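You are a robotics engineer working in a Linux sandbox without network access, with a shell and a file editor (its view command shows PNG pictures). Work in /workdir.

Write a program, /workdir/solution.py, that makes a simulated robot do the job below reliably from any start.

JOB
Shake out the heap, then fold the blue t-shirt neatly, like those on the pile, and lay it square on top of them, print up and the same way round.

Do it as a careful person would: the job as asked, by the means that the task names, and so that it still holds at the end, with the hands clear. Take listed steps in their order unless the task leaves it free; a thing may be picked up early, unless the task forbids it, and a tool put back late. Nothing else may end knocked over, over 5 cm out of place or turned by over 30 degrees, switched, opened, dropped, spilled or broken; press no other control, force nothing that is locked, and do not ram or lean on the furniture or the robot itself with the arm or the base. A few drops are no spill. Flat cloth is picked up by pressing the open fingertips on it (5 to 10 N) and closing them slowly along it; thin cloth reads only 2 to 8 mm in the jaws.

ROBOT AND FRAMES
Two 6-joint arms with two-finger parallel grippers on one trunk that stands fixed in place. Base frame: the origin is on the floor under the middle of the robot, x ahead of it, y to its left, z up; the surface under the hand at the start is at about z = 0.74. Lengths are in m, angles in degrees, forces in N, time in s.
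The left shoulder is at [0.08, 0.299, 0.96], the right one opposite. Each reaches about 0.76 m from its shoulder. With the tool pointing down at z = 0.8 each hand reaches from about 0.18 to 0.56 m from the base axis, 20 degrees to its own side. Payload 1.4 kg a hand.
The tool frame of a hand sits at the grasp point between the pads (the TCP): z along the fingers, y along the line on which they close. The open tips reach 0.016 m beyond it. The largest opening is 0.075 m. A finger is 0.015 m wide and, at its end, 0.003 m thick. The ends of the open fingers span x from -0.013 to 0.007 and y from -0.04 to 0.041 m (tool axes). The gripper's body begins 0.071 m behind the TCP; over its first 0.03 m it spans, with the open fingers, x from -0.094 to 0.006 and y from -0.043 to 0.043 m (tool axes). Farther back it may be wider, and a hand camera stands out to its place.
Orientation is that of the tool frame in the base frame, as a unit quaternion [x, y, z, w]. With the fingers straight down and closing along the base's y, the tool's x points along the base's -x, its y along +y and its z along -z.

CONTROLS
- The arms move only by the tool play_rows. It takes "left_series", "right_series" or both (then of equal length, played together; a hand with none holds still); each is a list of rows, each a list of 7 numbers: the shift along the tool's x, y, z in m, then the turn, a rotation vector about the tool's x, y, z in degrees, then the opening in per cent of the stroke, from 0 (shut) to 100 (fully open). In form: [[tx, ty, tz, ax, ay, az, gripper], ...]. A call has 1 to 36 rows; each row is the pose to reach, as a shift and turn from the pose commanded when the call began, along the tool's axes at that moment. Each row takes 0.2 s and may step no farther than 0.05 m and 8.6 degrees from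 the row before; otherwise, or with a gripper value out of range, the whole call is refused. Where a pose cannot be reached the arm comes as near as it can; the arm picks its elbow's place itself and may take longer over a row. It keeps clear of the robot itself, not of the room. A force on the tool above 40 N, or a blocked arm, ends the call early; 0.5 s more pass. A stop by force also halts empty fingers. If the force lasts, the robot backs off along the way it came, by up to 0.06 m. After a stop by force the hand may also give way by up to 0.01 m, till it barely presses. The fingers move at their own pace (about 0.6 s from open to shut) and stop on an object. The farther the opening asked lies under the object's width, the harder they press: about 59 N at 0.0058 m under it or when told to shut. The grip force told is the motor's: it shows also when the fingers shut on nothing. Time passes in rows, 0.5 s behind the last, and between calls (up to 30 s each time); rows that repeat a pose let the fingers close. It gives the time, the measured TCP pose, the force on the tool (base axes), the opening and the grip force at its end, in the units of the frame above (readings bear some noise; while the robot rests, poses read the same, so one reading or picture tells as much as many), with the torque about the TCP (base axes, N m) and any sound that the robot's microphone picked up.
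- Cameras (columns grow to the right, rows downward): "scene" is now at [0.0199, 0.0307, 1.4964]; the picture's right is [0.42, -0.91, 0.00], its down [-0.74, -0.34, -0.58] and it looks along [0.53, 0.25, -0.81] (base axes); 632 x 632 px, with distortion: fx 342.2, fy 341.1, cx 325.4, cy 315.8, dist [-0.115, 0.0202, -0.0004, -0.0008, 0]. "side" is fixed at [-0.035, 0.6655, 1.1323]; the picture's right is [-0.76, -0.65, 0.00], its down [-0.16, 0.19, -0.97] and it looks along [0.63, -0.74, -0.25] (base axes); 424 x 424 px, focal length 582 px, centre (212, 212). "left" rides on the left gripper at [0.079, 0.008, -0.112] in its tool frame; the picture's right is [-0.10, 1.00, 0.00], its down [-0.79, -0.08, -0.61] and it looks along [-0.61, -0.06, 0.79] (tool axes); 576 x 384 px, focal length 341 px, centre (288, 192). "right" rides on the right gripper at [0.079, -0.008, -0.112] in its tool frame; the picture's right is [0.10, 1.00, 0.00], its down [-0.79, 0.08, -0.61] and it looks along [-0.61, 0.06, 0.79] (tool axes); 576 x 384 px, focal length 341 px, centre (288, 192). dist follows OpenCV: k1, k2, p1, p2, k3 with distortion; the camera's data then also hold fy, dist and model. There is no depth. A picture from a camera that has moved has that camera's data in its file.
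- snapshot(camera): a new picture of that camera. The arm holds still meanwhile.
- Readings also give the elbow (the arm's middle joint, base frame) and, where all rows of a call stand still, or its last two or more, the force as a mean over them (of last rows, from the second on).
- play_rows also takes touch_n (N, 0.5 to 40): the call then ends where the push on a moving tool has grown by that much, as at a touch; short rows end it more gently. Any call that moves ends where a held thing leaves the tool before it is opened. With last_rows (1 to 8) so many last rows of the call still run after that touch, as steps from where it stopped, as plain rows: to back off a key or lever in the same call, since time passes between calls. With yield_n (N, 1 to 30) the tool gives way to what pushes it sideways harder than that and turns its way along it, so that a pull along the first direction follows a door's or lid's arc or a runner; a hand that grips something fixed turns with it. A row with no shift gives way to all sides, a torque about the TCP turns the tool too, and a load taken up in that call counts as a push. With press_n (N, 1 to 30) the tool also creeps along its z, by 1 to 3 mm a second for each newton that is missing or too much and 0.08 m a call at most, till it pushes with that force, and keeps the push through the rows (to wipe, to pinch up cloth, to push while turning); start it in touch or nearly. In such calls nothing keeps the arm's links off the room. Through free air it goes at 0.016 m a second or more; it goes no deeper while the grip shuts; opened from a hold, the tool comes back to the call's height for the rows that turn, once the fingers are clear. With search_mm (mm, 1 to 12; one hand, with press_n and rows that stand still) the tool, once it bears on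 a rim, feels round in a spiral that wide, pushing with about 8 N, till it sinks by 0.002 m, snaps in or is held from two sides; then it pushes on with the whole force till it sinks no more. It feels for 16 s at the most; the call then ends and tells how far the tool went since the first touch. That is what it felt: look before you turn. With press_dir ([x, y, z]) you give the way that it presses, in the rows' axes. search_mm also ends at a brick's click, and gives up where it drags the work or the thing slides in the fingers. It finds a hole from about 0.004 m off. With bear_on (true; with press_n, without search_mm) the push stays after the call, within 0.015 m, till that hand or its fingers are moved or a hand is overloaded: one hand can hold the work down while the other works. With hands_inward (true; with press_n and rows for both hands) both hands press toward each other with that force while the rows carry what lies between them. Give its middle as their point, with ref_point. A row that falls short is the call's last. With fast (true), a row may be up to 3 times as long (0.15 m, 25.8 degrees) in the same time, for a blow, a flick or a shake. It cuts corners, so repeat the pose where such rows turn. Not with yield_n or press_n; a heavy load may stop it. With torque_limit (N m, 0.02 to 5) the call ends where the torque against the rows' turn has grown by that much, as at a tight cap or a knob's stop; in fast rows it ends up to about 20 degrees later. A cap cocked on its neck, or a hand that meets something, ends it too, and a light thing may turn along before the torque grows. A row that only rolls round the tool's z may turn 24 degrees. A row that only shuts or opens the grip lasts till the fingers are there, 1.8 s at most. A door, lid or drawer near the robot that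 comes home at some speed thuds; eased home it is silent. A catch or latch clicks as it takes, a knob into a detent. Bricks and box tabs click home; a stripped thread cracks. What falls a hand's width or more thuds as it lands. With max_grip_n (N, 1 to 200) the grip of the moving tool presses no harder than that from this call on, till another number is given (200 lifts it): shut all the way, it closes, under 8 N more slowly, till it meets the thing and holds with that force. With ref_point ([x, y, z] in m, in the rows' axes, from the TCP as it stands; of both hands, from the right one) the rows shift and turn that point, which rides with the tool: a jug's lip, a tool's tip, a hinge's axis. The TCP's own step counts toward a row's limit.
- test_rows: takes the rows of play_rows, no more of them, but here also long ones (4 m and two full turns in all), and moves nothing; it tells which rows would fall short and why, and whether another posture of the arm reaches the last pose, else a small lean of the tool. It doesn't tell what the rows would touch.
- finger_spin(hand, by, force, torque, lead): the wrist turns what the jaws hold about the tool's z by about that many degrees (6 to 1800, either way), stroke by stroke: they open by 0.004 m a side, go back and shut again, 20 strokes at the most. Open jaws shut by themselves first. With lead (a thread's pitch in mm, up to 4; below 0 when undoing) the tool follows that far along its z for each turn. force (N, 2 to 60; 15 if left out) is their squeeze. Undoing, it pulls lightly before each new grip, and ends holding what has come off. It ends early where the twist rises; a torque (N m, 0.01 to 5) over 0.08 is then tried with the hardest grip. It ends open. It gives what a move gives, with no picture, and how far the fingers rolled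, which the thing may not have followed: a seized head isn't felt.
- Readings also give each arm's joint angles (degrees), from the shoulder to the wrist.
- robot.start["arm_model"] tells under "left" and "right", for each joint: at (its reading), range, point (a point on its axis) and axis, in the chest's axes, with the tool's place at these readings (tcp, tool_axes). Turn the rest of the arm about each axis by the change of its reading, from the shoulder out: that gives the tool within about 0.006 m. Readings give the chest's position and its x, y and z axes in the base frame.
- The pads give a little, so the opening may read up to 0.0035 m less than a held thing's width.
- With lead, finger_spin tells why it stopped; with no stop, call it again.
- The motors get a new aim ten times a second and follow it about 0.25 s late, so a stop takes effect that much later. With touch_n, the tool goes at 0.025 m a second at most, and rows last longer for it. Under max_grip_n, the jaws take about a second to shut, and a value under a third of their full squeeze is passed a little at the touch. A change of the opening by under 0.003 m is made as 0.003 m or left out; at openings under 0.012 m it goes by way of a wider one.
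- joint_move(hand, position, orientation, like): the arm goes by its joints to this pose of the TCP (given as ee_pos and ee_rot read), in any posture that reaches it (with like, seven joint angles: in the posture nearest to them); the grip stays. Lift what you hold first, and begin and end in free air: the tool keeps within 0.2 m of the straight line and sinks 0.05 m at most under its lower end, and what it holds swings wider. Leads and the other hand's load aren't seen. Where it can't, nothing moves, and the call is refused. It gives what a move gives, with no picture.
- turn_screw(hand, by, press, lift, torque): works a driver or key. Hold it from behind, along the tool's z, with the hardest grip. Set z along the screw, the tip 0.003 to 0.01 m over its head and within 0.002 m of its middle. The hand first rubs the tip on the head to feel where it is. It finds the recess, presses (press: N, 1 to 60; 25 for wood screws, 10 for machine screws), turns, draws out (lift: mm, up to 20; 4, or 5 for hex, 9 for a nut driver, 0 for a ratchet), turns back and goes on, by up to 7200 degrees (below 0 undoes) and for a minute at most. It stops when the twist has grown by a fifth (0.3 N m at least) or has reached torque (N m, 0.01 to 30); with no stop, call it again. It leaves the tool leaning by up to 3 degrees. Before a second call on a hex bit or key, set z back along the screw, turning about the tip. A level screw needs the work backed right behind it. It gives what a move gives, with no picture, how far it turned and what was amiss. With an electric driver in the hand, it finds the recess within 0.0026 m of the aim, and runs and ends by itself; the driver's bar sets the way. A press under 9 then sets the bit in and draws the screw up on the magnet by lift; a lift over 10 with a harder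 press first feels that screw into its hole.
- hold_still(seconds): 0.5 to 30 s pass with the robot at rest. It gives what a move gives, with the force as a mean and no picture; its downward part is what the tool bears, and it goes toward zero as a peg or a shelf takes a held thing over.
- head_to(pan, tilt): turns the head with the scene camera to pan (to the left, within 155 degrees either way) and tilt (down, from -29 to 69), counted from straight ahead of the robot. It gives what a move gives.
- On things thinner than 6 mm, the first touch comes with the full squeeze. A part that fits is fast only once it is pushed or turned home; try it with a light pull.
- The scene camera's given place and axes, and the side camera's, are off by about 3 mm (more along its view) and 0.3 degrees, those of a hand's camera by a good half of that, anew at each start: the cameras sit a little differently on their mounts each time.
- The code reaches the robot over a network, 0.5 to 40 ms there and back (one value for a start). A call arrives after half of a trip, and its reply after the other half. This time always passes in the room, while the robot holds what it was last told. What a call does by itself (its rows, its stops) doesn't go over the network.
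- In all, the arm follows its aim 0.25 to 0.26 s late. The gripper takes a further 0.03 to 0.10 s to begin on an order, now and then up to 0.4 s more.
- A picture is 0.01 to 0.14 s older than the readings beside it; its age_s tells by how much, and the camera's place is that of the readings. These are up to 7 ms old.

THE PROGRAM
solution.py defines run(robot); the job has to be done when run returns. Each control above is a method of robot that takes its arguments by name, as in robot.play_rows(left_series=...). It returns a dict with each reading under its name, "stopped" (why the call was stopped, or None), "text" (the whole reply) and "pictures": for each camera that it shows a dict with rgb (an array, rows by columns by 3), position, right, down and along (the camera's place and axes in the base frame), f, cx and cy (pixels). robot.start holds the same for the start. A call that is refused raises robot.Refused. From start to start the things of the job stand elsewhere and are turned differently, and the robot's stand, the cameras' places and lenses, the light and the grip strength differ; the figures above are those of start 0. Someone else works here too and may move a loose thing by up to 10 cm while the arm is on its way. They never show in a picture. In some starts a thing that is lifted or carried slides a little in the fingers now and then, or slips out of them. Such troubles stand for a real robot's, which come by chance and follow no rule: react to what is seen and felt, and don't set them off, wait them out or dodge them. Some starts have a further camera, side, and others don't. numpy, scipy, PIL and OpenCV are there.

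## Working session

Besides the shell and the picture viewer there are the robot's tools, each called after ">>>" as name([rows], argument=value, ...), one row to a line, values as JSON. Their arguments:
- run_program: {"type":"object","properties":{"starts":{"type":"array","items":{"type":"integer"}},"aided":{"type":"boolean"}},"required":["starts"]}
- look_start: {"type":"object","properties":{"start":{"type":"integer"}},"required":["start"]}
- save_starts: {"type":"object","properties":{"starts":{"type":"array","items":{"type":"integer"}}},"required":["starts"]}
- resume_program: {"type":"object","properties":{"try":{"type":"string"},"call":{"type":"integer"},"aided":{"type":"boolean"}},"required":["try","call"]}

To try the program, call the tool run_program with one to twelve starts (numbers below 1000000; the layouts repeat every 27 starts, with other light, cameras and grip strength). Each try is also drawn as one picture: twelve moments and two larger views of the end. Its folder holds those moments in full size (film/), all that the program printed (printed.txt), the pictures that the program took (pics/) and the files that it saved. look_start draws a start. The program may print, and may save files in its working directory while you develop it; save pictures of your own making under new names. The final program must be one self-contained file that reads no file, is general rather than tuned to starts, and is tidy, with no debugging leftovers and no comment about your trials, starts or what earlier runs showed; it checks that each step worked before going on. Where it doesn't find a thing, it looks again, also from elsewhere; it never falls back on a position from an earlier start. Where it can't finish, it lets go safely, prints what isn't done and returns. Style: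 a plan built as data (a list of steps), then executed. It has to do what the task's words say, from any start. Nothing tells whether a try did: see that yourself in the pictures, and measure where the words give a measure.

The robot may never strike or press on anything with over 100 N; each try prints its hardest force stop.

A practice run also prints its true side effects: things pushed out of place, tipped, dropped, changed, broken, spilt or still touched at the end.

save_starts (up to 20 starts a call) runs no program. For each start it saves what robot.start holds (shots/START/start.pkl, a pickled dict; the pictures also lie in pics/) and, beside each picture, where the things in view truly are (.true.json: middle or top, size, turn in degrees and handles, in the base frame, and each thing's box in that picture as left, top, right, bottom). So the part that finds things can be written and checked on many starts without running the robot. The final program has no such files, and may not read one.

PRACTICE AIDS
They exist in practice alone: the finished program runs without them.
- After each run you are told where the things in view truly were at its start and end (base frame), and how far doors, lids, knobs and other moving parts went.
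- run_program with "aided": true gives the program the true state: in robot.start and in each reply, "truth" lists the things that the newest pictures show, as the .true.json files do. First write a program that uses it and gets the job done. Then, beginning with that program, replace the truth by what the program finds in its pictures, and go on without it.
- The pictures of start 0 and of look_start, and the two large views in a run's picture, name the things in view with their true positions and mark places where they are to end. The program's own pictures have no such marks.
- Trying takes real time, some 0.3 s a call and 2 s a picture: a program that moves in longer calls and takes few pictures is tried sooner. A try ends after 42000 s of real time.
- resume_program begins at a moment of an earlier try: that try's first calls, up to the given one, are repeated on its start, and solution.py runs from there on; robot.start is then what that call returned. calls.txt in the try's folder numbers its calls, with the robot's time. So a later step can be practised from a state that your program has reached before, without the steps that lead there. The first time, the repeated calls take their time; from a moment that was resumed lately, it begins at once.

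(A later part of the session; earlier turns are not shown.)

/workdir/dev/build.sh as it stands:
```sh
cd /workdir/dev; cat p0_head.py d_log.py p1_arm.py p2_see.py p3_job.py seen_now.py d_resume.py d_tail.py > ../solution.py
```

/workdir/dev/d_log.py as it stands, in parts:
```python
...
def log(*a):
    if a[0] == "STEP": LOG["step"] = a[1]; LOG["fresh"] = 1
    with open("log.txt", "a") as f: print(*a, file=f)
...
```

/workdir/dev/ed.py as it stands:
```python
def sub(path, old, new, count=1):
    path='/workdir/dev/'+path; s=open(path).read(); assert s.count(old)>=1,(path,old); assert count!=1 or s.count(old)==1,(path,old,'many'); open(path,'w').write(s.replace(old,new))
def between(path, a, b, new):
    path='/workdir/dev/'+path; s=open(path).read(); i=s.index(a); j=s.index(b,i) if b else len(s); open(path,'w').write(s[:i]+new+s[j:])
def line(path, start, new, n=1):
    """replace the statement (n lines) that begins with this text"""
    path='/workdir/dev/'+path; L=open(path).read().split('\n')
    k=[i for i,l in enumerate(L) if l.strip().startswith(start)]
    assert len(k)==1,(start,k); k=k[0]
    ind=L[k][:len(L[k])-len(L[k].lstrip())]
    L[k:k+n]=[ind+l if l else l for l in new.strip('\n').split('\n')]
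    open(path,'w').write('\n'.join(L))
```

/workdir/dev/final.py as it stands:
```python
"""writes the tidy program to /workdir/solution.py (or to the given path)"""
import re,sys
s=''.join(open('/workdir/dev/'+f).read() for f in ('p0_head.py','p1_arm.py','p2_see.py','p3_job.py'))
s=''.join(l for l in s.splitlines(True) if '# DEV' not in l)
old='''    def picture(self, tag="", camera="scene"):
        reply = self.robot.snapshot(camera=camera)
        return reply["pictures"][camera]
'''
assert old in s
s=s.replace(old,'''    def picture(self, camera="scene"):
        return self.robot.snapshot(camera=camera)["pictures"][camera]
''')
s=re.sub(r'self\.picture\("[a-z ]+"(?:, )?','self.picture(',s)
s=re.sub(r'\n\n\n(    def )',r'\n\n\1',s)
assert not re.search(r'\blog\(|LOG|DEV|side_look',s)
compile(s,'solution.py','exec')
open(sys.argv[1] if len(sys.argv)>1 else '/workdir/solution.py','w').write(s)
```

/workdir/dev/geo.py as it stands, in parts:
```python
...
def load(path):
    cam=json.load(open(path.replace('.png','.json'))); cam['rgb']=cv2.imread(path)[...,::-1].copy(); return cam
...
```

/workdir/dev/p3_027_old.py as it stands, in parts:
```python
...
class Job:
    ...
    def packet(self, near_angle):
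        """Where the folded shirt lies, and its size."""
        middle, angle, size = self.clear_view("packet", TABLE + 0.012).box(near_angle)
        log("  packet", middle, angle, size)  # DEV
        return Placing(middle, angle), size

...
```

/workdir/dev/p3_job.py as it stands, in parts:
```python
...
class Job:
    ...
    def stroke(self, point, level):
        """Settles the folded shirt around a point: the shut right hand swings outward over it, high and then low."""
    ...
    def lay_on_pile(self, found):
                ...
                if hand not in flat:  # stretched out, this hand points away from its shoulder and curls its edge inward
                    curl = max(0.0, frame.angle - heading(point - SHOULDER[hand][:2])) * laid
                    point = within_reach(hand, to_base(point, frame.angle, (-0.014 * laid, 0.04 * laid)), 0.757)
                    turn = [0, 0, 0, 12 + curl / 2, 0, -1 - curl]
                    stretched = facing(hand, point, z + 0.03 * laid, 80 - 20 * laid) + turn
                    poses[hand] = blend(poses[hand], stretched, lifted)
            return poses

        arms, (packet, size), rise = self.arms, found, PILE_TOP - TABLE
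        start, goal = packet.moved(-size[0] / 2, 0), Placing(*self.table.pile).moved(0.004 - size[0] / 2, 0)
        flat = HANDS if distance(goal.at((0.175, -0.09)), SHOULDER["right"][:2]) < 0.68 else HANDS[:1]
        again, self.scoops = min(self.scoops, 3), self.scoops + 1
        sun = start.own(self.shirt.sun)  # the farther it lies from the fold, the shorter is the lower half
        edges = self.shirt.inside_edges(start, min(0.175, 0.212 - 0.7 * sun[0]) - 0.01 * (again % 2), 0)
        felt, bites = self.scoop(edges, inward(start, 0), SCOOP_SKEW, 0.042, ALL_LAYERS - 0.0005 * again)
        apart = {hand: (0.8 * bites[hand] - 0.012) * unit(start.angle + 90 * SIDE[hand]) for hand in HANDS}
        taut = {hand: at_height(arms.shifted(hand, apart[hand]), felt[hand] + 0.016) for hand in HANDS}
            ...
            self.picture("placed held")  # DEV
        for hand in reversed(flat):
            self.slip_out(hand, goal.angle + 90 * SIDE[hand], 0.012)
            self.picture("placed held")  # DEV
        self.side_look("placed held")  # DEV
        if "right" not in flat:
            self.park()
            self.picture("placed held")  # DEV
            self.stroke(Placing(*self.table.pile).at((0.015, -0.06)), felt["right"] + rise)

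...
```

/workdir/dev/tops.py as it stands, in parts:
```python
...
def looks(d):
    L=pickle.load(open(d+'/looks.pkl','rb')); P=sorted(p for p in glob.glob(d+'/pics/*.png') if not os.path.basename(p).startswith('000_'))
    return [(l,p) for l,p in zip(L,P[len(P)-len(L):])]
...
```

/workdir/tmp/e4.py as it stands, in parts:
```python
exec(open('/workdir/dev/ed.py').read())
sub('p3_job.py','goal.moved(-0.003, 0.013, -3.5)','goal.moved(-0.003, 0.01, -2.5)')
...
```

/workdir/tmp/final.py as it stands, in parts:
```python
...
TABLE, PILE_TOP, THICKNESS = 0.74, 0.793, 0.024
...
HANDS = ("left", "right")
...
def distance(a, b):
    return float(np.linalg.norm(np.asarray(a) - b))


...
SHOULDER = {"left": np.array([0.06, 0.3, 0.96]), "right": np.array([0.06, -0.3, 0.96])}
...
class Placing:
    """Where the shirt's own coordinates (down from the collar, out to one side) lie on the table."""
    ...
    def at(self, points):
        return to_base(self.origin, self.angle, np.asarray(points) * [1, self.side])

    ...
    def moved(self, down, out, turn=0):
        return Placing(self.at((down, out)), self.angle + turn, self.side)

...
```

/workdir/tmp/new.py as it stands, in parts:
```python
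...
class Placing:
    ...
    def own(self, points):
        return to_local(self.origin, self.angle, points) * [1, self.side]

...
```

View /workdir/tmp/a.jpg

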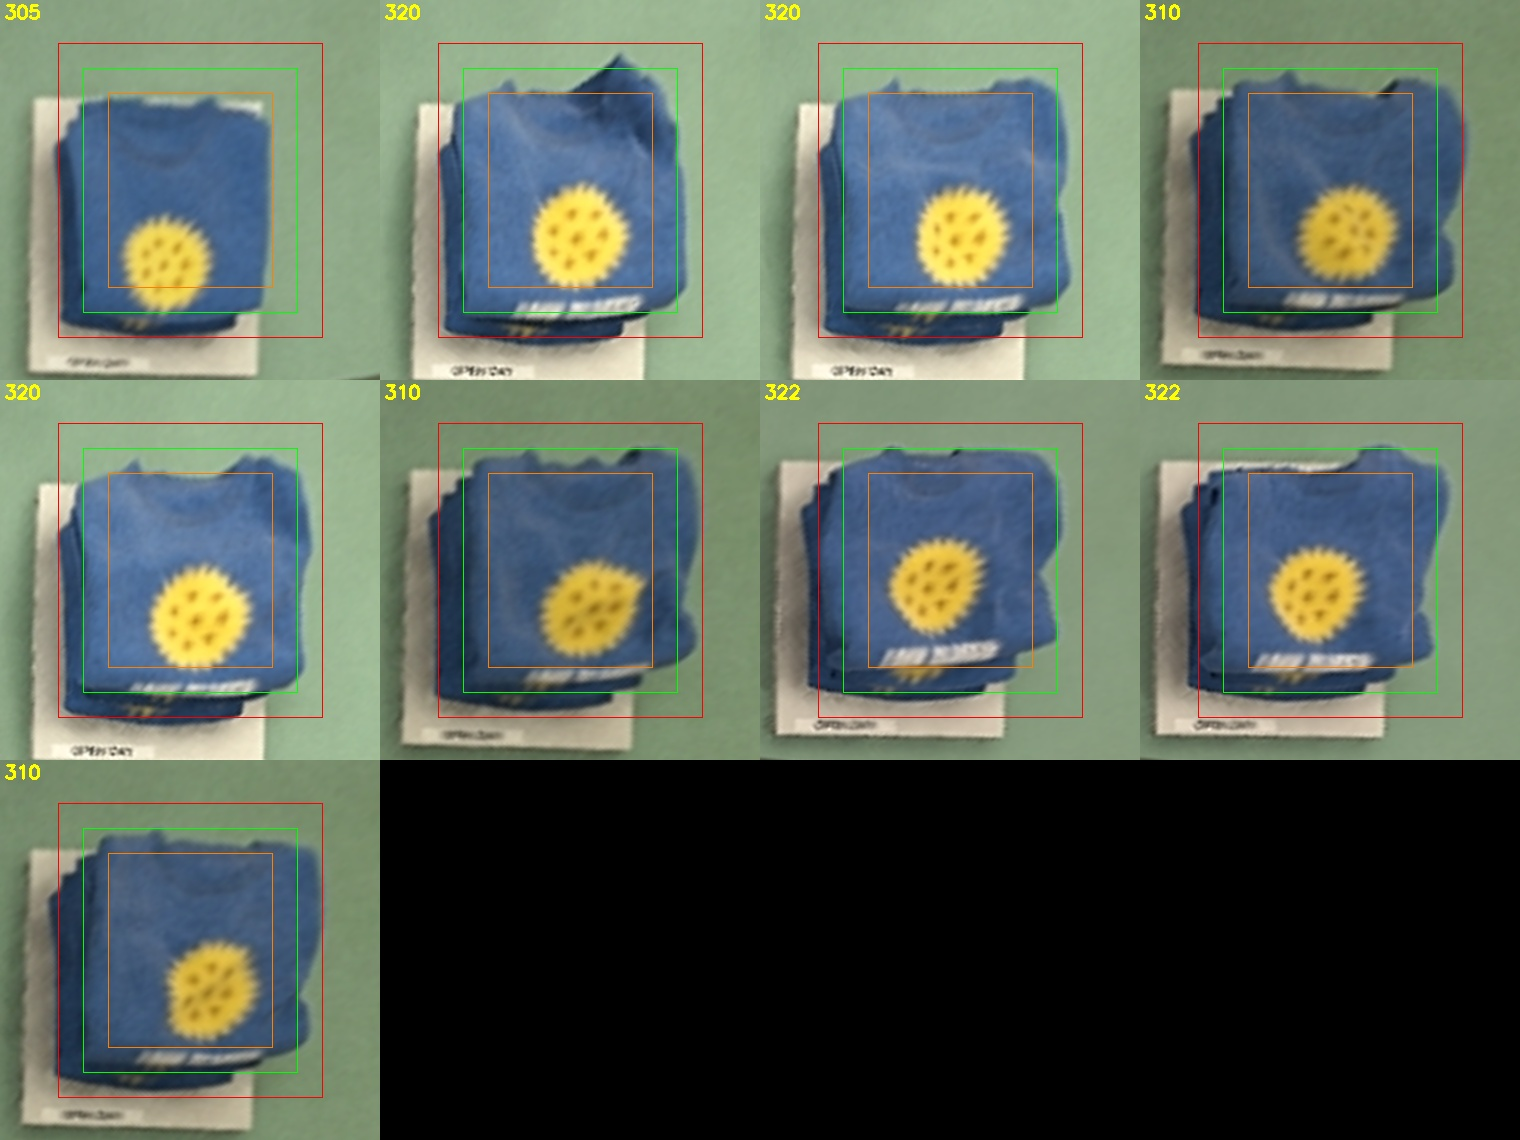

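```bash
cd /workdir && cat > tmp/t.py <<'E'
import numpy as np,glob,re,sys,pickle,math
sys.path.insert(0,'/workdir/dev')
np.set_printoptions(precision=0,suppress=True,linewidth=200)
for d in sorted(glob.glob('keep/04[27]_*')+glob.glob('keep/058_*'))+sorted(glob.glob('runs/06[2-9]_*')+glob.glob('runs/07*')):
    try: L=pickle.load(open(d+'/looks.pkl','rb'))
    except Exception: continue
    P=[t for l in L[:4] for t in l['truth'] or [] if t['name'].startswith('folded') and t['centre'][2]>0.775]
    if not P: continue
    p=P[0]; a=(p['yaw']+180)%180-90; R=np.array([[math.cos(math.radians(a)),-math.sin(math.radians(a))],[math.sin(math.radians(a)),math.cos(math.radians(a))]])
    txt=open(d+'/log.txt').read()
    e=[float(x) for x in re.findall(r'-?\d+\.\d*',re.findall(r'^  pile .*',txt,re.M)[-1])]
    st=re.findall(r'^  stack .*',txt,re.M); pk=re.findall(r'^  packet .*',txt,re.M)
    S=[t for l in L if l['tag']=='final' for t in l['truth'] or [] if t['name']=='blue t-shirt']
    if not S or not pk: continue
    s=S[-1]; own=lambda q:(np.array(q)[...,:2]-p['centre'][:2])@R*1000
    c=own(s['corners']); 
    print(d[5:], 'FAR' if p['centre'][0]>0.6 else '   ','est err',own(e[:2]),'%.1f'%(e[2]-a),'mean',own(s['centre']),'fold %.0f'%c[c[:,0]<0,0].mean(),'neck',own(s['neck']),st and st[-1][-16:],re.findall(r'\[[^]]*\]',pk[-1])[1])
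print(p); print(s)
E
python3 tmp/t.py
```

```text
042_start215     est err [-5. -3.] 0.0 mean [-4.  2.] fold -107 neck [108.  -5.] 65 [0.005 0.006] [0.232 0.211]
042_start220     est err [-2.  6.] 1.3 mean [-10.  -3.] fold -108 neck [104.  24.]  [ 0.005 -0.004] [0.229 0.207]
042_start238     est err [ 2. -3.] 0.1 mean [-5. -2.] fold -106 neck [117.  12.]  [ 0.005 -0.005] [0.233 0.209]
047_start243     est err [-2.  4.] 0.5 mean [-10.   6.] fold -107 neck [104.  27.] 49 [0.002 0.002] [0.23  0.222]
047_start245     est err [-3. -1.] -0.2 mean [-16.   9.] fold -114 neck [102.  19.]  [-0.007  0.005] [0.224 0.214]
047_start248     est err [3. 6.] 1.9 mean [-5. -1.] fold -99 neck [113.  26.]  [ 0.008 -0.006] [0.227 0.217]
047_start252     est err [ 1. -3.] -0.2 mean [-10.   2.] fold -103 neck [94. 18.]  [ 0.007 -0.008] [0.222 0.207]
047_start254     est err [3. 2.] -0.8 mean [-3.  2.] fold -101 neck [116.  15.]  [ 0.006 -0.005] [0.231 0.217]
047_start260     est err [ 2. -2.] 0.3 mean [-13.   5.] fold -118 neck [103.  -1.]  [-0.005  0.008] [0.235 0.206]
047_start263     est err [ 6. -2.] 1.3 mean [-1. -6.] fold -106 neck [108.  10.]  [ 0.004 -0.001] [0.225 0.218]
058_start271     est err [-4. -1.] 0.5 mean [-12.   3.] fold -112 neck [108.   8.] 69 [0.    0.003] [0.237 0.211]
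058_start276     est err [-5.  2.] 0.7 mean [-14.   3.] fold -115 neck [101.   5.]  [-0.004  0.005] [0.229 0.214]
058_start277     est err [-4. -0.] 0.9 mean [-12.   4.] fold -111 neck [98.  3.] 54 [0.    0.005] [0.228 0.214]
058_start280     est err [ 5. -7.] 0.0 mean [-18.  -2.] fold -116 neck [101. -28.]  [-0.002  0.002] [0.231 0.216]
058_start282     est err [ 0. -2.] -1.4 mean [-17.  -2.] fold -113 neck [106.  -3.]  [-0.002 -0.003] [0.234 0.212]
058_start284     est err [-1.  0.] 0.1 mean [-5. -3.] fold -104 neck [107.   6.] 61 [0.006 0.004] [0.231 0.204]
058_start288     est err [-4.  0.] -1.4 mean [-11.   3.] fold -118 neck [107.  -6.]  [-0.002  0.003] [0.23  0.213]
058_start289     est err [-0. -4.] 0.5 mean [-11.  -9.] fold -110 neck [93. -5.]  [-0.002 -0.006] [0.225 0.213]
058_start290     est err [1. 0.] 1.0 mean [-12.   1.] fold -110 neck [ 84. -14.] 34 [0.    0.008] [0.225 0.215]
058_start291     est err [ 0. -5.] -0.3 mean [-16.  -1.] fold -117 neck [106.   2.]  [-0.004  0.003] [0.236 0.206]
058_start294     est err [ 6. -3.] 1.9 mean [-8. -0.] fold -107 neck [108.   3.] 72 [0.005 0.   ] [0.227 0.207]
062_start320 FAR est err [-2. -8.] -1.7 mean [-6. -3.] fold -104 neck [115.  -0.]  [-0.005  0.001] [0.236 0.21 ]
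063_start305 FAR est err [ 4. -4.] 0.2 mean [-1.  1.] fold -97 neck [117. -10.]  [-0.001 -0.001] [0.221 0.215]
064_start310 FAR est err [ 3. -9.] -0.0 mean [ -4. -12.] fold -100 neck [115. -25.]  [-0.006 -0.009] [0.233 0.208]
065_start310 FAR est err [ 3. -9.] -0.2 mean [ -1. -11.] fold -97 neck [121. -28.]  [-0.001 -0.001] [0.232 0.208]
066_start305 FAR est err [ 4. -4.] 0.2 mean [-2. -1.] fold -98 neck [111.  -2.]  [-0.003 -0.004] [0.221 0.215]
067_start310 FAR est err [ 3. -9.] -0.2 mean [ -7. -10.] fold -105 neck [109. -20.]  [-0.007 -0.003] [0.232 0.208]
068_start320 FAR est err [-2. -8.] -1.2 mean [-7.  0.] fold -105 neck [111.  -4.]  [-0.007  0.002] [0.236 0.21 ]
069_start310 FAR est err [ 3. -9.] -0.2 mean [  1. -11.] fold -96 neck [116. -20.]  [-0.001 -0.007] [0.232 0.208]
070_start322 FAR est err [6. 1.] -0.7 mean [7. 7.] fold -90 neck [125.  13.] 82 [0.007 0.013] [0.236 0.215]
071_start322 FAR est err [6. 1.] -0.7 mean [0. 6.] fold -97 neck [101.   5.] 72 [0.002 0.011] [0.235 0.215]
072_start310 FAR est err [ 3. -9.] -0.2 mean [-3. -8.] fold -101 neck [117. -28.]  [-0.003 -0.007] [0.232 0.208]
{'name': 'folded blue t-shirt', 'centre': [0.719, -0.136, 0.783], 'size': [0.215, 0.244, 0.021], 'yaw': -44.0, 'tilt': 0, 'foot_top_z': [0.773, 0.793]}
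{'name': 'blue t-shirt', 'centre': [0.723, -0.144, 0.807], 'corners': [[0.73, -0.282, 0.807], [0.871, -0.14, 0.808], [0.731, 0.006, 0.813], [0.574, -0.142, 0.799]], 'top_z': 0.834, 'own_corners': [[0.758, -0.02, 0.795], [0.804, -0.102, 0.806], [0.722, -0.169, 0.805], [0.737, -0.149, 0.819]], 'lies_open': 0.27, 'neck': [0.82, -0.071, 0.795]}
```

```bash
cd /workdir && cat > tmp/e.py <<'E'
exec(open('/workdir/dev/ed.py').read())
line('p3_job.py','arms, (packet, size), rise = self.arms, found, PILE_TOP - TABLE','''arms, (packet, size), rise, pile = self.arms, found, PILE_TOP - TABLE, Placing(*self.table.pile)
flat = HANDS if distance(pile.at((0.064, -0.09)), SHOULDER["right"][:2]) < 0.68 else HANDS[:1]
start, goal = packet.moved(-size[0] / 2, 0), pile.moved((0.004 if "right" in flat else -0.001) - size[0] / 2, 0)''',3)
sub('p3_job.py','self.stroke(Placing(*self.table.pile).at(','self.stroke(pile.at(')
E
python3 tmp/e.py && sh dev/build.sh && python3 dev/mock2.py 8,15,17 all 2>&1 | cut -c1-700; python3 dev/final.py && awk 'length>120' solution.py; wc -l solution.py; diff keep/solution_059.py solution.py; python3 -m pyflakes solution.py 2>&1 | head; grep -n "DEV\|log(\|truth\|open(" solution.py
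```

```text
survey ok 2s cpu0.5 d0 a6 g35 | fetch ok 13s cpu0.1 d0 a39 g35 | shake ok 16s cpu0.1 d18 a64 g35 | spread ok 32s cpu0.4 d24 a64 g35 | hem1 ok 32s cpu0.3 d24 a45 g35 | swing ok 16s cpu0.2 d0 a46 g35 | back ok 17s cpu1.0 d48 a55 g35 | far ok 17s cpu0.6 d18 a56 g35 | near ok 16s cpu0.5 d0 a54 g35 | closer ok 9s cpu0.1 d0 a12 g35 | half ok 23s cpu0.3 d0 a28 g35 | turn ok 19s cpu0.1 d0 a12 g35 | pile ok 62s cpu0.7 d15 a22 g35 | LAYOUT 8 flat [0.37 0.45] -72.0 down [0.43 0.43] -68.0 strip [0.36 0.38] -68.0 pile [ 0.72 -0.13] 34
survey ok 2s cpu0.4 d0 a0 g35 | fetch ok 13s cpu0.2 d0 a36 g35 | shake ok 16s cpu0.1 d18 a68 g35 | spread ok 31s cpu0.4 d30 a33 g35 | hem1 ok 33s cpu0.5 d30 a51 g35 | swing ok 16s cpu0.3 d0 a51 g35 | back ok 18s cpu1.2 d48 a71 g35 | far ok 18s cpu0.7 d18 a60 g35 | near ok 16s cpu0.6 d0 a53 g35 | closer ok 9s cpu0.1 d0 a12 g35 | half ok 23s cpu0.4 d0 a30 g35 | turn ok 19s cpu0.3 d15 a18 g35 | pile ok 66s cpu1.3 d30 a22 g35 | LAYOUT 15 flat [0.36 0.46] -72.0 down [0.44 0.43] -70.0 strip [0.36 0.37] -70.0 pile [ 0.74 -0.15] 58
survey ok 2s cpu0.5 d0 a6 g35 | fetch ok 13s cpu0.2 d0 a30 g35 | shake ok 15s cpu0.2 d0 a21 g35 | spread ok 30s cpu0.5 d0 a27 g35 | hem1 ok 32s cpu0.5 d18 a53 g34 | swing ok 16s cpu0.4 d12 a45 g35 | back ok 15s cpu0.4 d0 a36 g35 | far ok 15s cpu0.3 d0 a30 g35 | near ok 15s cpu0.4 d0 a18 g35 | closer ok 9s cpu0.2 d0 a3 g35 | half ok 23s cpu0.5 d0 a22 g27 | turn ok 19s cpu0.3 d0 a8 g35 | pile ok 35s cpu0.9 d0 a12 g35 | LAYOUT 17 flat [0.46 0.38] -88.0 down [0.51 0.36] -76.0 strip [0.41 0.34] -76.0 pile [ 0.47 -0.29] 12
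1543 solution.py
689a690,692
> # Waypoints that lay a curled edge out flat: way outward, rise, share of the hand's turn, and opening.
> UNCURLING = [(0.015, 0.009, 0.2, 0), (0.03, 0.008, 0.4, 0), (0.043, 0, 0.56, 0), (0.043, 0, 0.56, 22),
>              (0.085, -0.02, 0.8, 30), (0.135, -0.02, 1, 30), (0.155, 0.05, 1, 30)]
713a717,721
> def stretched_right(point, reach, z, bank=SCOOP_BANK):
>     """A lying pose of the right hand that points away from its shoulder, as near to a point as a reach allows."""
>     return lying("right", within_reach("right", point, reach), z, heading(point - SHOULDER["right"][:2]), bank)
> 
> 
942,946c950,954
<     def drop_edge(self, angle):
<         """Opens the right hand that is stretched out over the pile and takes it up and away along a heading."""
<         def away(out, up):
<             point = within_reach("right", self.arms.pose["right"][:2] + out * unit(angle), 0.775)
<             return facing("right", point, PILE_TOP + up, 80), None
---
>     def uncurl(self, angle):
>         """Rolls the right hand flat as it takes its edge along a heading, and lets the edge slide from the fingers."""
>         def rolled(way, up, share, opening):
>             flat = stretched_right(pose[:2] + way * unit(angle), 0.731 + 0.027 * share, pose[2] + up)
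>             return np.append(flat[:3], blend(pose, flat, share)[3:]), opening
948c956,957
<         self.arms.play({"right": [(None, 70), (None, 70), away(0.04, 0.11), away(0.06, 0.17)]}, speed=0.15)
---
>         pose = self.arms.pose["right"]
>         self.arms.play({"right": [rolled(*waypoint) for waypoint in UNCURLING]}, speed=0.15)
981,990c990,999
<     def stroke(self, frame, level):
<         """Settles the right half of the folded shirt: the shut right hand passes outward over it, high and then low."""
<         def over(along, out, height):
<             point = within_reach("right", frame.at((along, out)), 0.755)
<             return lying("right", point, level + height, heading(point - SHOULDER["right"][:2]), 62), 0
< 
<         arms = self.arms
<         for height, along in itertools.product((0.042, 0.031), (0.075, 0.0)):
<             arms.play({"right": [over(along, 0.01, 0.11)]}, speed=0.5)
<             arms.play({"right": [over(along, 0.01, 0.06), over(along, 0.01, height - 0.006)]}, speed=0.15)
---
>     def stroke(self, point, level):
>         """Settles the folded shirt around a point: the shut right hand swings outward over it, high and then low."""
>         def over(way, height):
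>             return stretched_right(point + way * unit(heading(away) - 90), reach, level + height, 56), 0
> 
>         arms, away = self.arms, point - SHOULDER["right"][:2]
>         reach = min(0.738, np.linalg.norm(away))
>         for height in (0.039, 0.027):
>             arms.play({"right": [over(-0.05, 0.11)]}, speed=0.5)
>             arms.play({"right": [over(-0.05, 0.06), over(-0.05, height - 0.006)]}, speed=0.15)
992,993c1001,1002
<             sweep = [over(along, -out, height) for out in (0.03, 0.06, 0.09, 0.12)]
<             arms.play({"right": sweep + [over(along, -0.13, 0.11)]}, speed=0.1)
---
>             arms.play({"right": [over(way, height) for way in (-0.035, 0, 0.035, 0.07)]}, speed=0.1)
>             arms.play({"right": [over(0.08, 0.11)]})
1423,1425c1432,1434
<         arms, (packet, size), rise = self.arms, found, PILE_TOP - TABLE
<         start, goal = packet.moved(-size[0] / 2, 0), Placing(*self.table.pile).moved(0.004 - size[0] / 2, 0)
<         flat = HANDS if distance(goal.at((0.175, -0.09)), SHOULDER["right"][:2]) < 0.68 else HANDS[:1]
---
>         arms, (packet, size), rise, pile = self.arms, found, PILE_TOP - TABLE, Placing(*self.table.pile)
>         flat = HANDS if distance(pile.at((0.064, -0.09)), SHOULDER["right"][:2]) < 0.68 else HANDS[:1]
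>         start, goal = packet.moved(-size[0] / 2, 0), pile.moved((0.004 if "right" in flat else -0.001) - size[0] / 2, 0)
1456c1465
<             self.drop_edge(goal.angle - 70)
---
>             self.uncurl(goal.angle - 103)
1461c1470
<             self.stroke(Placing(*self.table.pile), felt["right"] + rise)
---
>             self.stroke(pile.at((0.015, -0.06)), felt["right"] + rise)
python3.13: No module named pyflakes
```

```bash
cd /workdir && cp solution.py keep/solution_073.py && df -h . | tail -1
```

```text
/dev/vda        252G  9.3G   72G  12% /
```

>>> run_program(starts=[323,325,330,332,334,338,339,341,342,344,346,347], aided=false)

```text
start 323: the program ran to its end; ended at 382 s after 200 calls; force stops 0; side effects: none; picture: runs/073_start323/film.png
truly, at the start (base frame, m): blue t-shirt middle [0.47, 0.311, 0.775], its own corners (two of the hem, then the upper outer ends) [[0.475, 0.392, 0.742], [0.493, 0.316, 0.741], [0.372, 0.294, 0.741], [0.543, 0.372, 0.743]], the middle of its top edge [0.417, 0.22, 0.741], 17% lying open; folded blue t-shirt middle [0.44, -0.287, 0.783], turned -76.0 degrees; folded blue t-shirt middle [0.432, -0.282, 0.762], turned -79.0 degrees; shirt board middle [0.429, -0.288, 0.746], turned -78.0 degrees
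truly, at the end (base frame, m): blue t-shirt middle [0.432, -0.289, 0.809], its own corners (two of the hem, then the upper outer ends) [[0.49, -0.232, 0.795], [0.538, -0.312, 0.805], [0.423, -0.342, 0.811], [0.434, -0.306, 0.8]], the middle of its top edge [0.545, -0.272, 0.795], 28% lying open; folded blue t-shirt middle [0.442, -0.293, 0.783], turned -79.0 degrees; folded blue t-shirt middle [0.433, -0.284, 0.762], turned -80.0 degrees; shirt board middle [0.429, -0.288, 0.746], turned -78.0 degrees
0 s: find the pile and the shirt
3 s: shake out the heap
25 s: spread the shirt
66 s: spread the shirt
84 s: swing it out flat
106 s: spread the shirt
143 s: spread the shirt
165 s: spread the shirt
198 s: spread the shirt
216 s: swing it out flat
238 s: turn it on its back
257 s: fold its far side in
275 s: fold its near side in
296 s: draw it closer
306 s: fold it in half
331 s: turn it round
347 s: lay it on the pile
The shirt lies folded on the pile.

start 325: the program ran to its end; ended at 321 s after 169 calls; force stops 0; side effects: none; picture: runs/073_start325/film.png
truly, at the start (base frame, m): blue t-shirt middle [0.448, 0.26, 0.777], its own corners (two of the hem, then the upper outer ends) [[0.38, 0.248, 0.742], [0.425, 0.278, 0.742], [0.559, 0.27, 0.741], [0.434, 0.197, 0.745]], the middle of its top edge [0.482, 0.253, 0.797], 16% lying open; folded blue t-shirt middle [0.436, -0.306, 0.783], turned -104.0 degrees; folded blue t-shirt middle [0.431, -0.299, 0.762], turned -107.0 degrees; shirt board middle [0.426, -0.302, 0.746], turned -105.0 degrees
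truly, at the end (base frame, m): blue t-shirt middle [0.425, -0.308, 0.808], its own corners (two of the hem, then the upper outer ends) [[0.553, -0.266, 0.795], [0.506, -0.343, 0.797], [0.392, -0.389, 0.808], [0.403, -0.313, 0.8]], the middle of its top edge [0.54, -0.315, 0.795], 27% lying open; folded blue t-shirt middle [0.436, -0.306, 0.783], turned -104.0 degrees; folded blue t-shirt middle [0.431, -0.299, 0.762], turned -107.0 degrees; shirt board middle [0.426, -0.302, 0.746], turned -105.0 degrees
0 s: find the pile and the shirt
3 s: shake out the heap
26 s: spread the shirt
69 s: spread the shirt
102 s: spread the shirt
136 s: spread the shirt
174 s: swing it out flat
193 s: fold its far side in
214 s: fold its near side in
230 s: draw it closer
244 s: fold it in half
268 s: turn it round
288 s: lay it on the pile
The shirt lies folded on the pile.

start 330: the program ran to its end; ended at 220 s after 119 calls; force stops 0; side effects: none; picture: runs/073_start330/film.png
truly, at the start (base frame, m): blue t-shirt middle [0.47, 0.261, 0.775], its own corners (two of the hem, then the upper outer ends) [[0.475, 0.341, 0.742], [0.493, 0.266, 0.741], [0.372, 0.244, 0.741], [0.543, 0.322, 0.743]], the middle of its top edge [0.417, 0.17, 0.741], 17% lying open; folded blue t-shirt middle [0.441, -0.328, 0.783], turned -109.0 degrees; folded blue t-shirt middle [0.437, -0.321, 0.762], turned -111.0 degrees
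truly, at the end (base frame, m): blue t-shirt middle [0.43, -0.323, 0.809], its own corners (two of the hem, then the upper outer ends) [[0.546, -0.289, 0.798], [0.491, -0.385, 0.808], [0.424, -0.334, 0.798], [0.419, -0.346, 0.82]], the middle of its top edge [0.541, -0.362, 0.797], 28% lying open; folded blue t-shirt middle [0.441, -0.328, 0.783], turned -109.0 degrees; folded blue t-shirt middle [0.437, -0.321, 0.762], turned -111.0 degrees; shirt board middle [0.431, -0.323, 0.746], turned -110.0 degrees
0 s: find the pile and the shirt
4 s: shake out the heap
22 s: spread the shirt
59 s: spread the shirt
75 s: swing it out flat
99 s: fold its far side in
120 s: fold its near side in
145 s: fold it in half
169 s: turn it round
191 s: lay it on the pile
The shirt lies folded on the pile.

start 332: the program ran to its end; ended at 270 s after 143 calls; force stops 0; side effects: none; picture: runs/073_start332/film.png
truly, at the start (base frame, m): blue t-shirt middle [0.383, 0.284, 0.777], its own corners (two of the hem, then the upper outer ends) [[0.423, 0.341, 0.742], [0.412, 0.288, 0.742], [0.312, 0.199, 0.741], [0.348, 0.339, 0.745]], the middle of its top edge [0.355, 0.265, 0.797], 17% lying open
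truly, at the end (base frame, m): blue t-shirt middle [0.708, -0.133, 0.809], its own corners (two of the hem, then the upper outer ends) [[0.745, -0.018, 0.797], [0.786, -0.089, 0.803], [0.719, -0.162, 0.808], [0.739, -0.139, 0.826]], the middle of its top edge [0.801, -0.056, 0.795], 27% lying open
0 s: find the pile and the shirt
4 s: shake out the heap
22 s: spread the shirt
64 s: spread the shirt
83 s: swing it out flat
105 s: fold its far side in
123 s: fold its near side in
145 s: draw it closer
155 s: fold it in half
184 s: turn it round
203 s: lay it on the pile
The shirt lies folded on the pile.

start 334: the program ran to its end; ended at 528 s after 268 calls; force stops 1, the hardest at 40 N; side effects: none; picture: runs/073_start334/film.png
truly, at the start (base frame, m): blue t-shirt middle [0.448, 0.31, 0.777], its own corners (two of the hem, then the upper outer ends) [[0.38, 0.298, 0.742], [0.425, 0.327, 0.742], [0.559, 0.32, 0.741], [0.434, 0.247, 0.745]], the middle of its top edge [0.482, 0.303, 0.797], 16% lying open; folded blue t-shirt middle [0.401, -0.295, 0.783], turned -94.0 degrees; folded blue t-shirt middle [0.395, -0.289, 0.762], turned -97.0 degrees; shirt board middle [0.39, -0.293, 0.746], turned -95.0 degrees
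truly, at the end (base frame, m): blue t-shirt middle [0.39, -0.296, 0.809], its own corners (two of the hem, then the upper outer ends) [[0.487, -0.263, 0.795], [0.471, -0.32, 0.802], [0.397, -0.302, 0.804], [0.416, -0.324, 0.815]], the middle of its top edge [0.511, -0.293, 0.795], 28% lying open; folded blue t-shirt middle [0.401, -0.295, 0.783], turned -94.0 degrees; folded blue t-shirt middle [0.395, -0.289, 0.762], turned -97.0 degrees; shirt board middle [0.39, -0.293, 0.746], turned -95.0 degrees
0 s: find the pile and the shirt
4 s: shake out the heap
22 s: spread the shirt
61 s: spread the shirt
78 s: swing it out flat
97 s: turn it on its back
116 s: fold its far side in
133 s: fold its near side in
Could not fold its near side in: stopped in row 7 (left hand): the force on the tool passed its limit at 40 N (the readings are from after the stop); the commanded pose is now the measured one.
150 s: spread the shirt
187 s: spread the shirt
220 s: spread the shirt
255 s: spread the shirt
289 s: swing it out flat
313 s: swing it out flat
335 s: spread the shirt
376 s: swing it out flat
404 s: fold its far side in
422 s: fold its near side in
443 s: fold it in half
473 s: turn it round
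490 s: lay it on the pile
The shirt lies folded on the pile.

start 338: the program ran to its end; ended at 212 s after 114 calls; force stops 0; side effects: none; picture: runs/073_start338/film.png
truly, at the start (base frame, m): blue t-shirt middle [0.47, 0.311, 0.775], its own corners (two of the hem, then the upper outer ends) [[0.475, 0.391, 0.742], [0.493, 0.316, 0.741], [0.372, 0.294, 0.741], [0.543, 0.372, 0.743]], the middle of its top edge [0.417, 0.22, 0.741], 17% lying open; folded blue t-shirt middle [0.394, -0.287, 0.783], turned -90.0 degrees; folded blue t-shirt middle [0.388, -0.282, 0.762], turned -92.0 degrees; shirt board middle [0.383, -0.286, 0.746], turned -91.0 degrees
truly, at the end (base frame, m): blue t-shirt middle [0.395, -0.292, 0.809], its own corners (two of the hem, then the upper outer ends) [[0.508, -0.253, 0.803], [0.503, -0.373, 0.806], [0.361, -0.389, 0.796], [0.401, -0.257, 0.801]], the middle of its top edge [0.508, -0.291, 0.797], 27% lying open; folded blue t-shirt middle [0.394, -0.288, 0.783], turned -90.0 degrees; folded blue t-shirt middle [0.388, -0.282, 0.762], turned -92.0 degrees; shirt board middle [0.383, -0.286, 0.746], turned -91.0 degrees
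0 s: find the pile and the shirt
3 s: shake out the heap
22 s: spread the shirt
65 s: swing it out flat
87 s: fold its far side in
112 s: fold its near side in
133 s: fold it in half
158 s: turn it round
178 s: lay it on the pile
The shirt lies folded on the pile.

start 339: the program ran to its end; ended at 311 s after 165 calls; force stops 0; side effects: none; picture: runs/073_start339/film.png
truly, at the start (base frame, m): blue t-shirt middle [0.383, 0.284, 0.777], its own corners (two of the hem, then the upper outer ends) [[0.423, 0.341, 0.742], [0.412, 0.288, 0.742], [0.312, 0.199, 0.741], [0.348, 0.339, 0.745]], the middle of its top edge [0.355, 0.265, 0.797], 17% lying open; folded blue t-shirt middle [0.723, -0.145, 0.762], turned -34.0 degrees; shirt board middle [0.724, -0.151, 0.746], turned -33.0 degrees; folded blue t-shirt middle [0.73, -0.143, 0.783], turned -31.0 degrees
truly, at the end (base frame, m): blue t-shirt middle [0.719, -0.157, 0.807], its own corners (two of the hem, then the upper outer ends) [[0.732, -0.045, 0.799], [0.807, -0.113, 0.806], [0.745, -0.164, 0.799], [0.706, -0.171, 0.798]], the middle of its top edge [0.768, -0.049, 0.795], 28% lying open
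0 s: find the pile and the shirt
3 s: shake out the heap
21 s: spread the shirt
56 s: spread the shirt
74 s: spread the shirt
108 s: spread the shirt
130 s: swing it out flat
147 s: fold its far side in
171 s: fold its near side in
189 s: draw it closer
200 s: fold it in half
227 s: turn it round
248 s: lay it on the pile
The shirt lies folded on the pile.

start 341: the program ran to its end; ended at 429 s after 219 calls; force stops 0; side effects: none; picture: runs/073_start341/film.png
truly, at the start (base frame, m): blue t-shirt middle [0.5, 0.278, 0.775], its own corners (two of the hem, then the upper outer ends) [[0.496, 0.198, 0.742], [0.477, 0.274, 0.741], [0.598, 0.295, 0.741], [0.427, 0.218, 0.743]], the middle of its top edge [0.553, 0.37, 0.741], 17% lying open; folded blue t-shirt middle [0.472, -0.29, 0.783], turned -78.0 degrees; folded blue t-shirt middle [0.465, -0.286, 0.762], turned -80.0 degrees; shirt board middle [0.462, -0.291, 0.746], turned -79.0 degrees
truly, at the end (base frame, m): blue t-shirt middle [0.469, -0.291, 0.809], its own corners (two of the hem, then the upper outer ends) [[0.565, -0.228, 0.795], [0.578, -0.305, 0.808], [0.451, -0.305, 0.801], [0.466, -0.312, 0.812]], the middle of its top edge [0.583, -0.271, 0.799], 27% lying open; folded blue t-shirt middle [0.472, -0.289, 0.783], turned -77.0 degrees; folded blue t-shirt middle [0.465, -0.285, 0.762], turned -80.0 degrees; shirt board middle [0.462, -0.291, 0.746], turned -79.0 degrees
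0 s: find the pile and the shirt
4 s: shake out the heap
22 s: spread the shirt
60 s: spread the shirt
77 s: spread the shirt
115 s: spread the shirt
152 s: spread the shirt
171 s: spread the shirt
193 s: spread the shirt
227 s: spread the shirt
245 s: swing it out flat
264 s: turn it on its back
285 s: fold its far side in
314 s: fold its near side in
336 s: draw it closer
350 s: fold it in half
375 s: turn it round
396 s: lay it on the pile
The shirt lies folded on the pile.

start 342: the program ran to its end; ended at 218 s after 115 calls; force stops 0; side effects: none; picture: runs/073_start342/film.png
truly, at the start (base frame, m): blue t-shirt middle [0.47, 0.311, 0.775], its own corners (two of the hem, then the upper outer ends) [[0.475, 0.392, 0.742], [0.493, 0.316, 0.741], [0.372, 0.294, 0.741], [0.543, 0.372, 0.743]], the middle of its top edge [0.417, 0.22, 0.741], 17% lying open; folded blue t-shirt middle [0.397, -0.284, 0.783], turned -90.0 degrees; folded blue t-shirt middle [0.391, -0.278, 0.762], turned -93.0 degrees; shirt board middle [0.387, -0.283, 0.746], turned -91.0 degrees
truly, at the end (base frame, m): blue t-shirt middle [0.394, -0.283, 0.809], its own corners (two of the hem, then the upper outer ends) [[0.476, -0.237, 0.797], [0.486, -0.327, 0.811], [0.385, -0.293, 0.804], [0.365, -0.282, 0.798]], the middle of its top edge [0.508, -0.269, 0.795], 28% lying open; folded blue t-shirt middle [0.398, -0.283, 0.783], turned -90.0 degrees; folded blue t-shirt middle [0.392, -0.277, 0.762], turned -92.0 degrees; shirt board middle [0.387, -0.283, 0.746], turned -91.0 degrees
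0 s: find the pile and the shirt
3 s: shake out the heap
25 s: spread the shirt
67 s: swing it out flat
85 s: fold its far side in
106 s: fold its near side in
127 s: draw it closer
137 s: fold it in half
166 s: turn it round
182 s: lay it on the pile
The shirt lies folded on the pile.

start 344: the program ran to its end; ended at 320 s after 169 calls; force stops 0; side effects: none; picture: runs/073_start344/film.png
truly, at the start (base frame, m): blue t-shirt middle [0.448, 0.31, 0.777], its own corners (two of the hem, then the upper outer ends) [[0.38, 0.298, 0.742], [0.425, 0.327, 0.742], [0.559, 0.32, 0.741], [0.434, 0.247, 0.745]], the middle of its top edge [0.482, 0.303, 0.797], 16% lying open; folded blue t-shirt middle [0.437, -0.294, 0.783], turned -93.0 degrees; folded blue t-shirt middle [0.431, -0.288, 0.762], turned -95.0 degrees; shirt board middle [0.426, -0.292, 0.746], turned -94.0 degrees
truly, at the end (base frame, m): blue t-shirt middle [0.43, -0.295, 0.81], its own corners (two of the hem, then the upper outer ends) [[0.536, -0.239, 0.795], [0.529, -0.327, 0.814], [0.407, -0.373, 0.809], [0.441, -0.334, 0.82]], the middle of its top edge [0.546, -0.311, 0.795], 26% lying open; folded blue t-shirt middle [0.437, -0.294, 0.783], turned -93.0 degrees; folded blue t-shirt middle [0.431, -0.288, 0.762], turned -95.0 degrees; shirt board middle [0.426, -0.292, 0.746], turned -94.0 degrees
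0 s: find the pile and the shirt
3 s: shake out the heap
26 s: spread the shirt
68 s: spread the shirt
86 s: spread the shirt
127 s: spread the shirt
149 s: swing it out flat
171 s: swing it out flat
189 s: fold its far side in
207 s: fold its near side in
229 s: draw it closer
243 s: fold it in half
268 s: turn it round
286 s: lay it on the pile
The shirt lies folded on the pile.

start 346: the program ran to its end; ended at 236 s after 131 calls; force stops 0; side effects: none; picture: runs/073_start346/film.png
truly, at the start (base frame, m): blue t-shirt middle [0.47, 0.261, 0.775], its own corners (two of the hem, then the upper outer ends) [[0.475, 0.341, 0.742], [0.493, 0.266, 0.741], [0.372, 0.244, 0.741], [0.543, 0.322, 0.743]], the middle of its top edge [0.417, 0.17, 0.741], 17% lying open; folded blue t-shirt middle [0.443, -0.306, 0.783], turned -90.0 degrees; folded blue t-shirt middle [0.438, -0.3, 0.762], turned -93.0 degrees; shirt board middle [0.433, -0.305, 0.746], turned -92.0 degrees
truly, at the end (base frame, m): blue t-shirt middle [0.441, -0.313, 0.807], its own corners (two of the hem, then the upper outer ends) [[0.548, -0.247, 0.797], [0.537, -0.356, 0.804], [0.442, -0.322, 0.798], [0.448, -0.357, 0.818]], the middle of its top edge [0.563, -0.293, 0.794], 29% lying open; folded blue t-shirt middle [0.444, -0.306, 0.783], turned -91.0 degrees; folded blue t-shirt middle [0.438, -0.3, 0.762], turned -93.0 degrees; shirt board middle [0.433, -0.305, 0.746], turned -92.0 degrees
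0 s: find the pile and the shirt
3 s: shake out the heap
22 s: spread the shirt
60 s: spread the shirt
82 s: swing it out flat
105 s: fold its far side in
122 s: fold its near side in
143 s: draw it closer
153 s: fold it in half
178 s: turn it round
193 s: lay it on the pile
The shirt lies folded on the pile.

start 347: the program ran to its end; ended at 240 s after 132 calls; force stops 0; side effects: none; picture: runs/073_start347/film.png
truly, at the start (base frame, m): blue t-shirt middle [0.383, 0.284, 0.777], its own corners (two of the hem, then the upper outer ends) [[0.423, 0.341, 0.742], [0.412, 0.288, 0.742], [0.312, 0.199, 0.741], [0.348, 0.339, 0.745]], the middle of its top edge [0.355, 0.265, 0.797], 17% lying open
truly, at the end (base frame, m): blue t-shirt middle [0.713, -0.098, 0.808], its own corners (two of the hem, then the upper outer ends) [[0.774, -0.005, 0.797], [0.79, -0.075, 0.8], [0.738, -0.133, 0.803], [0.693, -0.088, 0.801]], the middle of its top edge [0.816, -0.032, 0.795], 29% lying open
0 s: find the pile and the shirt
3 s: shake out the heap
21 s: spread the shirt
57 s: spread the shirt
75 s: swing it out flat
93 s: fold its far side in
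116 s: fold its near side in
135 s: draw it closer
145 s: fold it in half
173 s: turn it round
189 s: lay it on the pile
The shirt lies folded on the pile.
```

```bash
cd /workdir && python3 - <<'E'
s=open('dev/ends.py').read()
s=s.replace("TOLD={","TOLD={26:(0.442,-0.293,11),1:(0.436,-0.306,-14),6:(0.441,-0.328,-19),10:(0.401,-0.295,-4),14:(0.394,-0.288,0),17:(0.472,-0.289,13),18:(0.398,-0.283,0),20:(0.437,-0.294,-3),22:(0.444,-0.306,-1),")
open('dev/ends.py','w').write(s)
E
python3 dev/ends.py 073
```

```text
323 26 [ 0.442 -0.293] 11
325 1 [ 0.436 -0.306] -14
330 6 [ 0.441 -0.328] -19
332 8 [ 0.707 -0.126] 35
334 10 [ 0.401 -0.295] -4
338 14 [ 0.394 -0.288] 0
339 15 [ 0.73  -0.143] 59
341 17 [ 0.472 -0.289] 13
342 18 [ 0.398 -0.283] 0
344 20 [ 0.437 -0.294] -3
346 22 [ 0.444 -0.306] -1
347 23 [ 0.723 -0.091] 37
```

View /workdir/tmp/a.jpg

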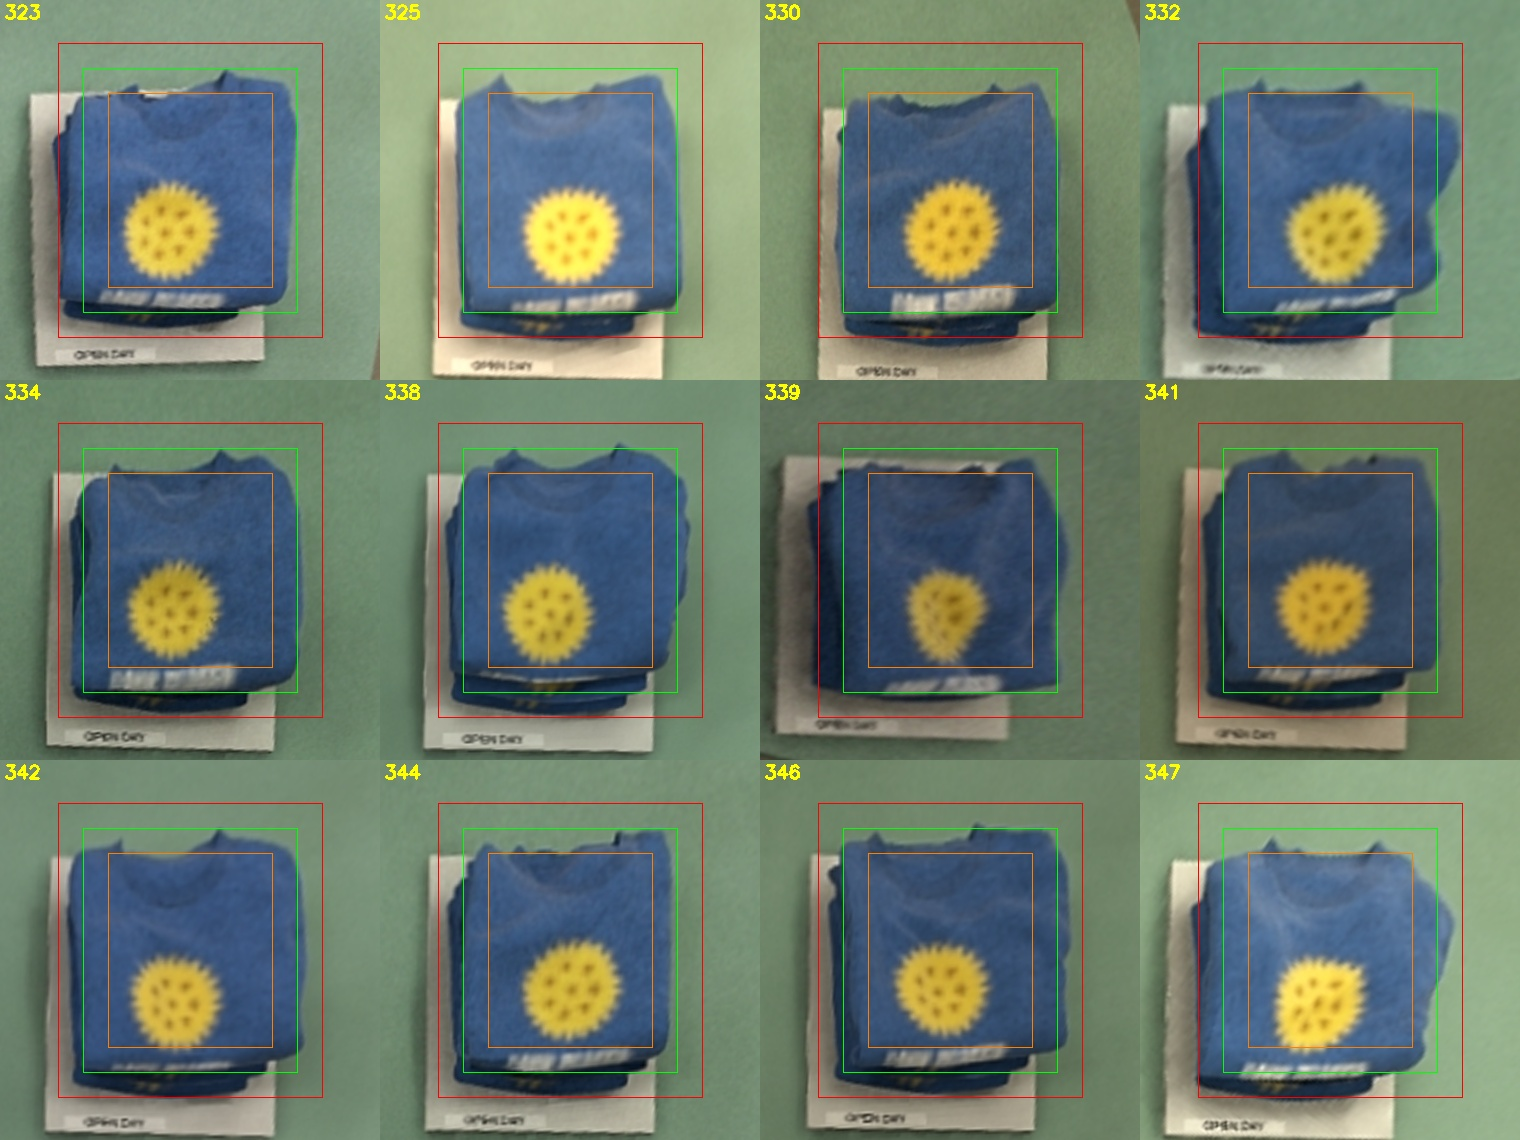

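```bash
cd /workdir && ls runs/073_start332 runs/073_start332/film && python3 - <<'E'
import cv2
for s in (332,339,347):
    im=cv2.imread(f'runs/073_start{s}/film.png'); print(im.shape)
E
tail -32 runs/073_start339/calls.txt | cut -c1-160
```

```text
runs/073_start332:
calls.txt
film
film.png
pics
printed.txt
solution.py

runs/073_start332/film:
00_0s.png
01_18s.png
02_37s.png
03_62s.png
04_79s.png
05_105s.png
06_123s.png
07_145s.png
08_166s.png
09_203s.png
10_237s.png
11_270s.png
(1000, 1280, 3)
(1000, 1280, 3)
(1000, 1280, 3)
134 251.3 s play_rows
135 253.2 s play_rows
136 254.0 s play_rows
137 258.1 s play_rows
138 259.1 s play_rows
139 259.1 s snapshot
140 264.1 s play_rows
141 267.9 s play_rows
142 271.3 s play_rows
143 272.1 s play_rows
144 273.3 s play_rows
145 274.0 s play_rows
146 274.9 s play_rows
147 275.7 s play_rows
148 275.7 s snapshot
149 288.4 s play_rows
150 289.6 s play_rows
151 290.3 s play_rows
152 291.0 s play_rows
153 293.0 s play_rows
154 295.7 s play_rows
155 297.8 s play_rows
156 298.9 s play_rows
157 300.9 s play_rows
158 301.8 s play_rows
159 302.8 s play_rows
160 304.1 s play_rows
161 306.3 s play_rows
162 307.4 s play_rows
163 308.4 s play_rows
164 310.5 s play_rows
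165 310.5 s snapshot
```

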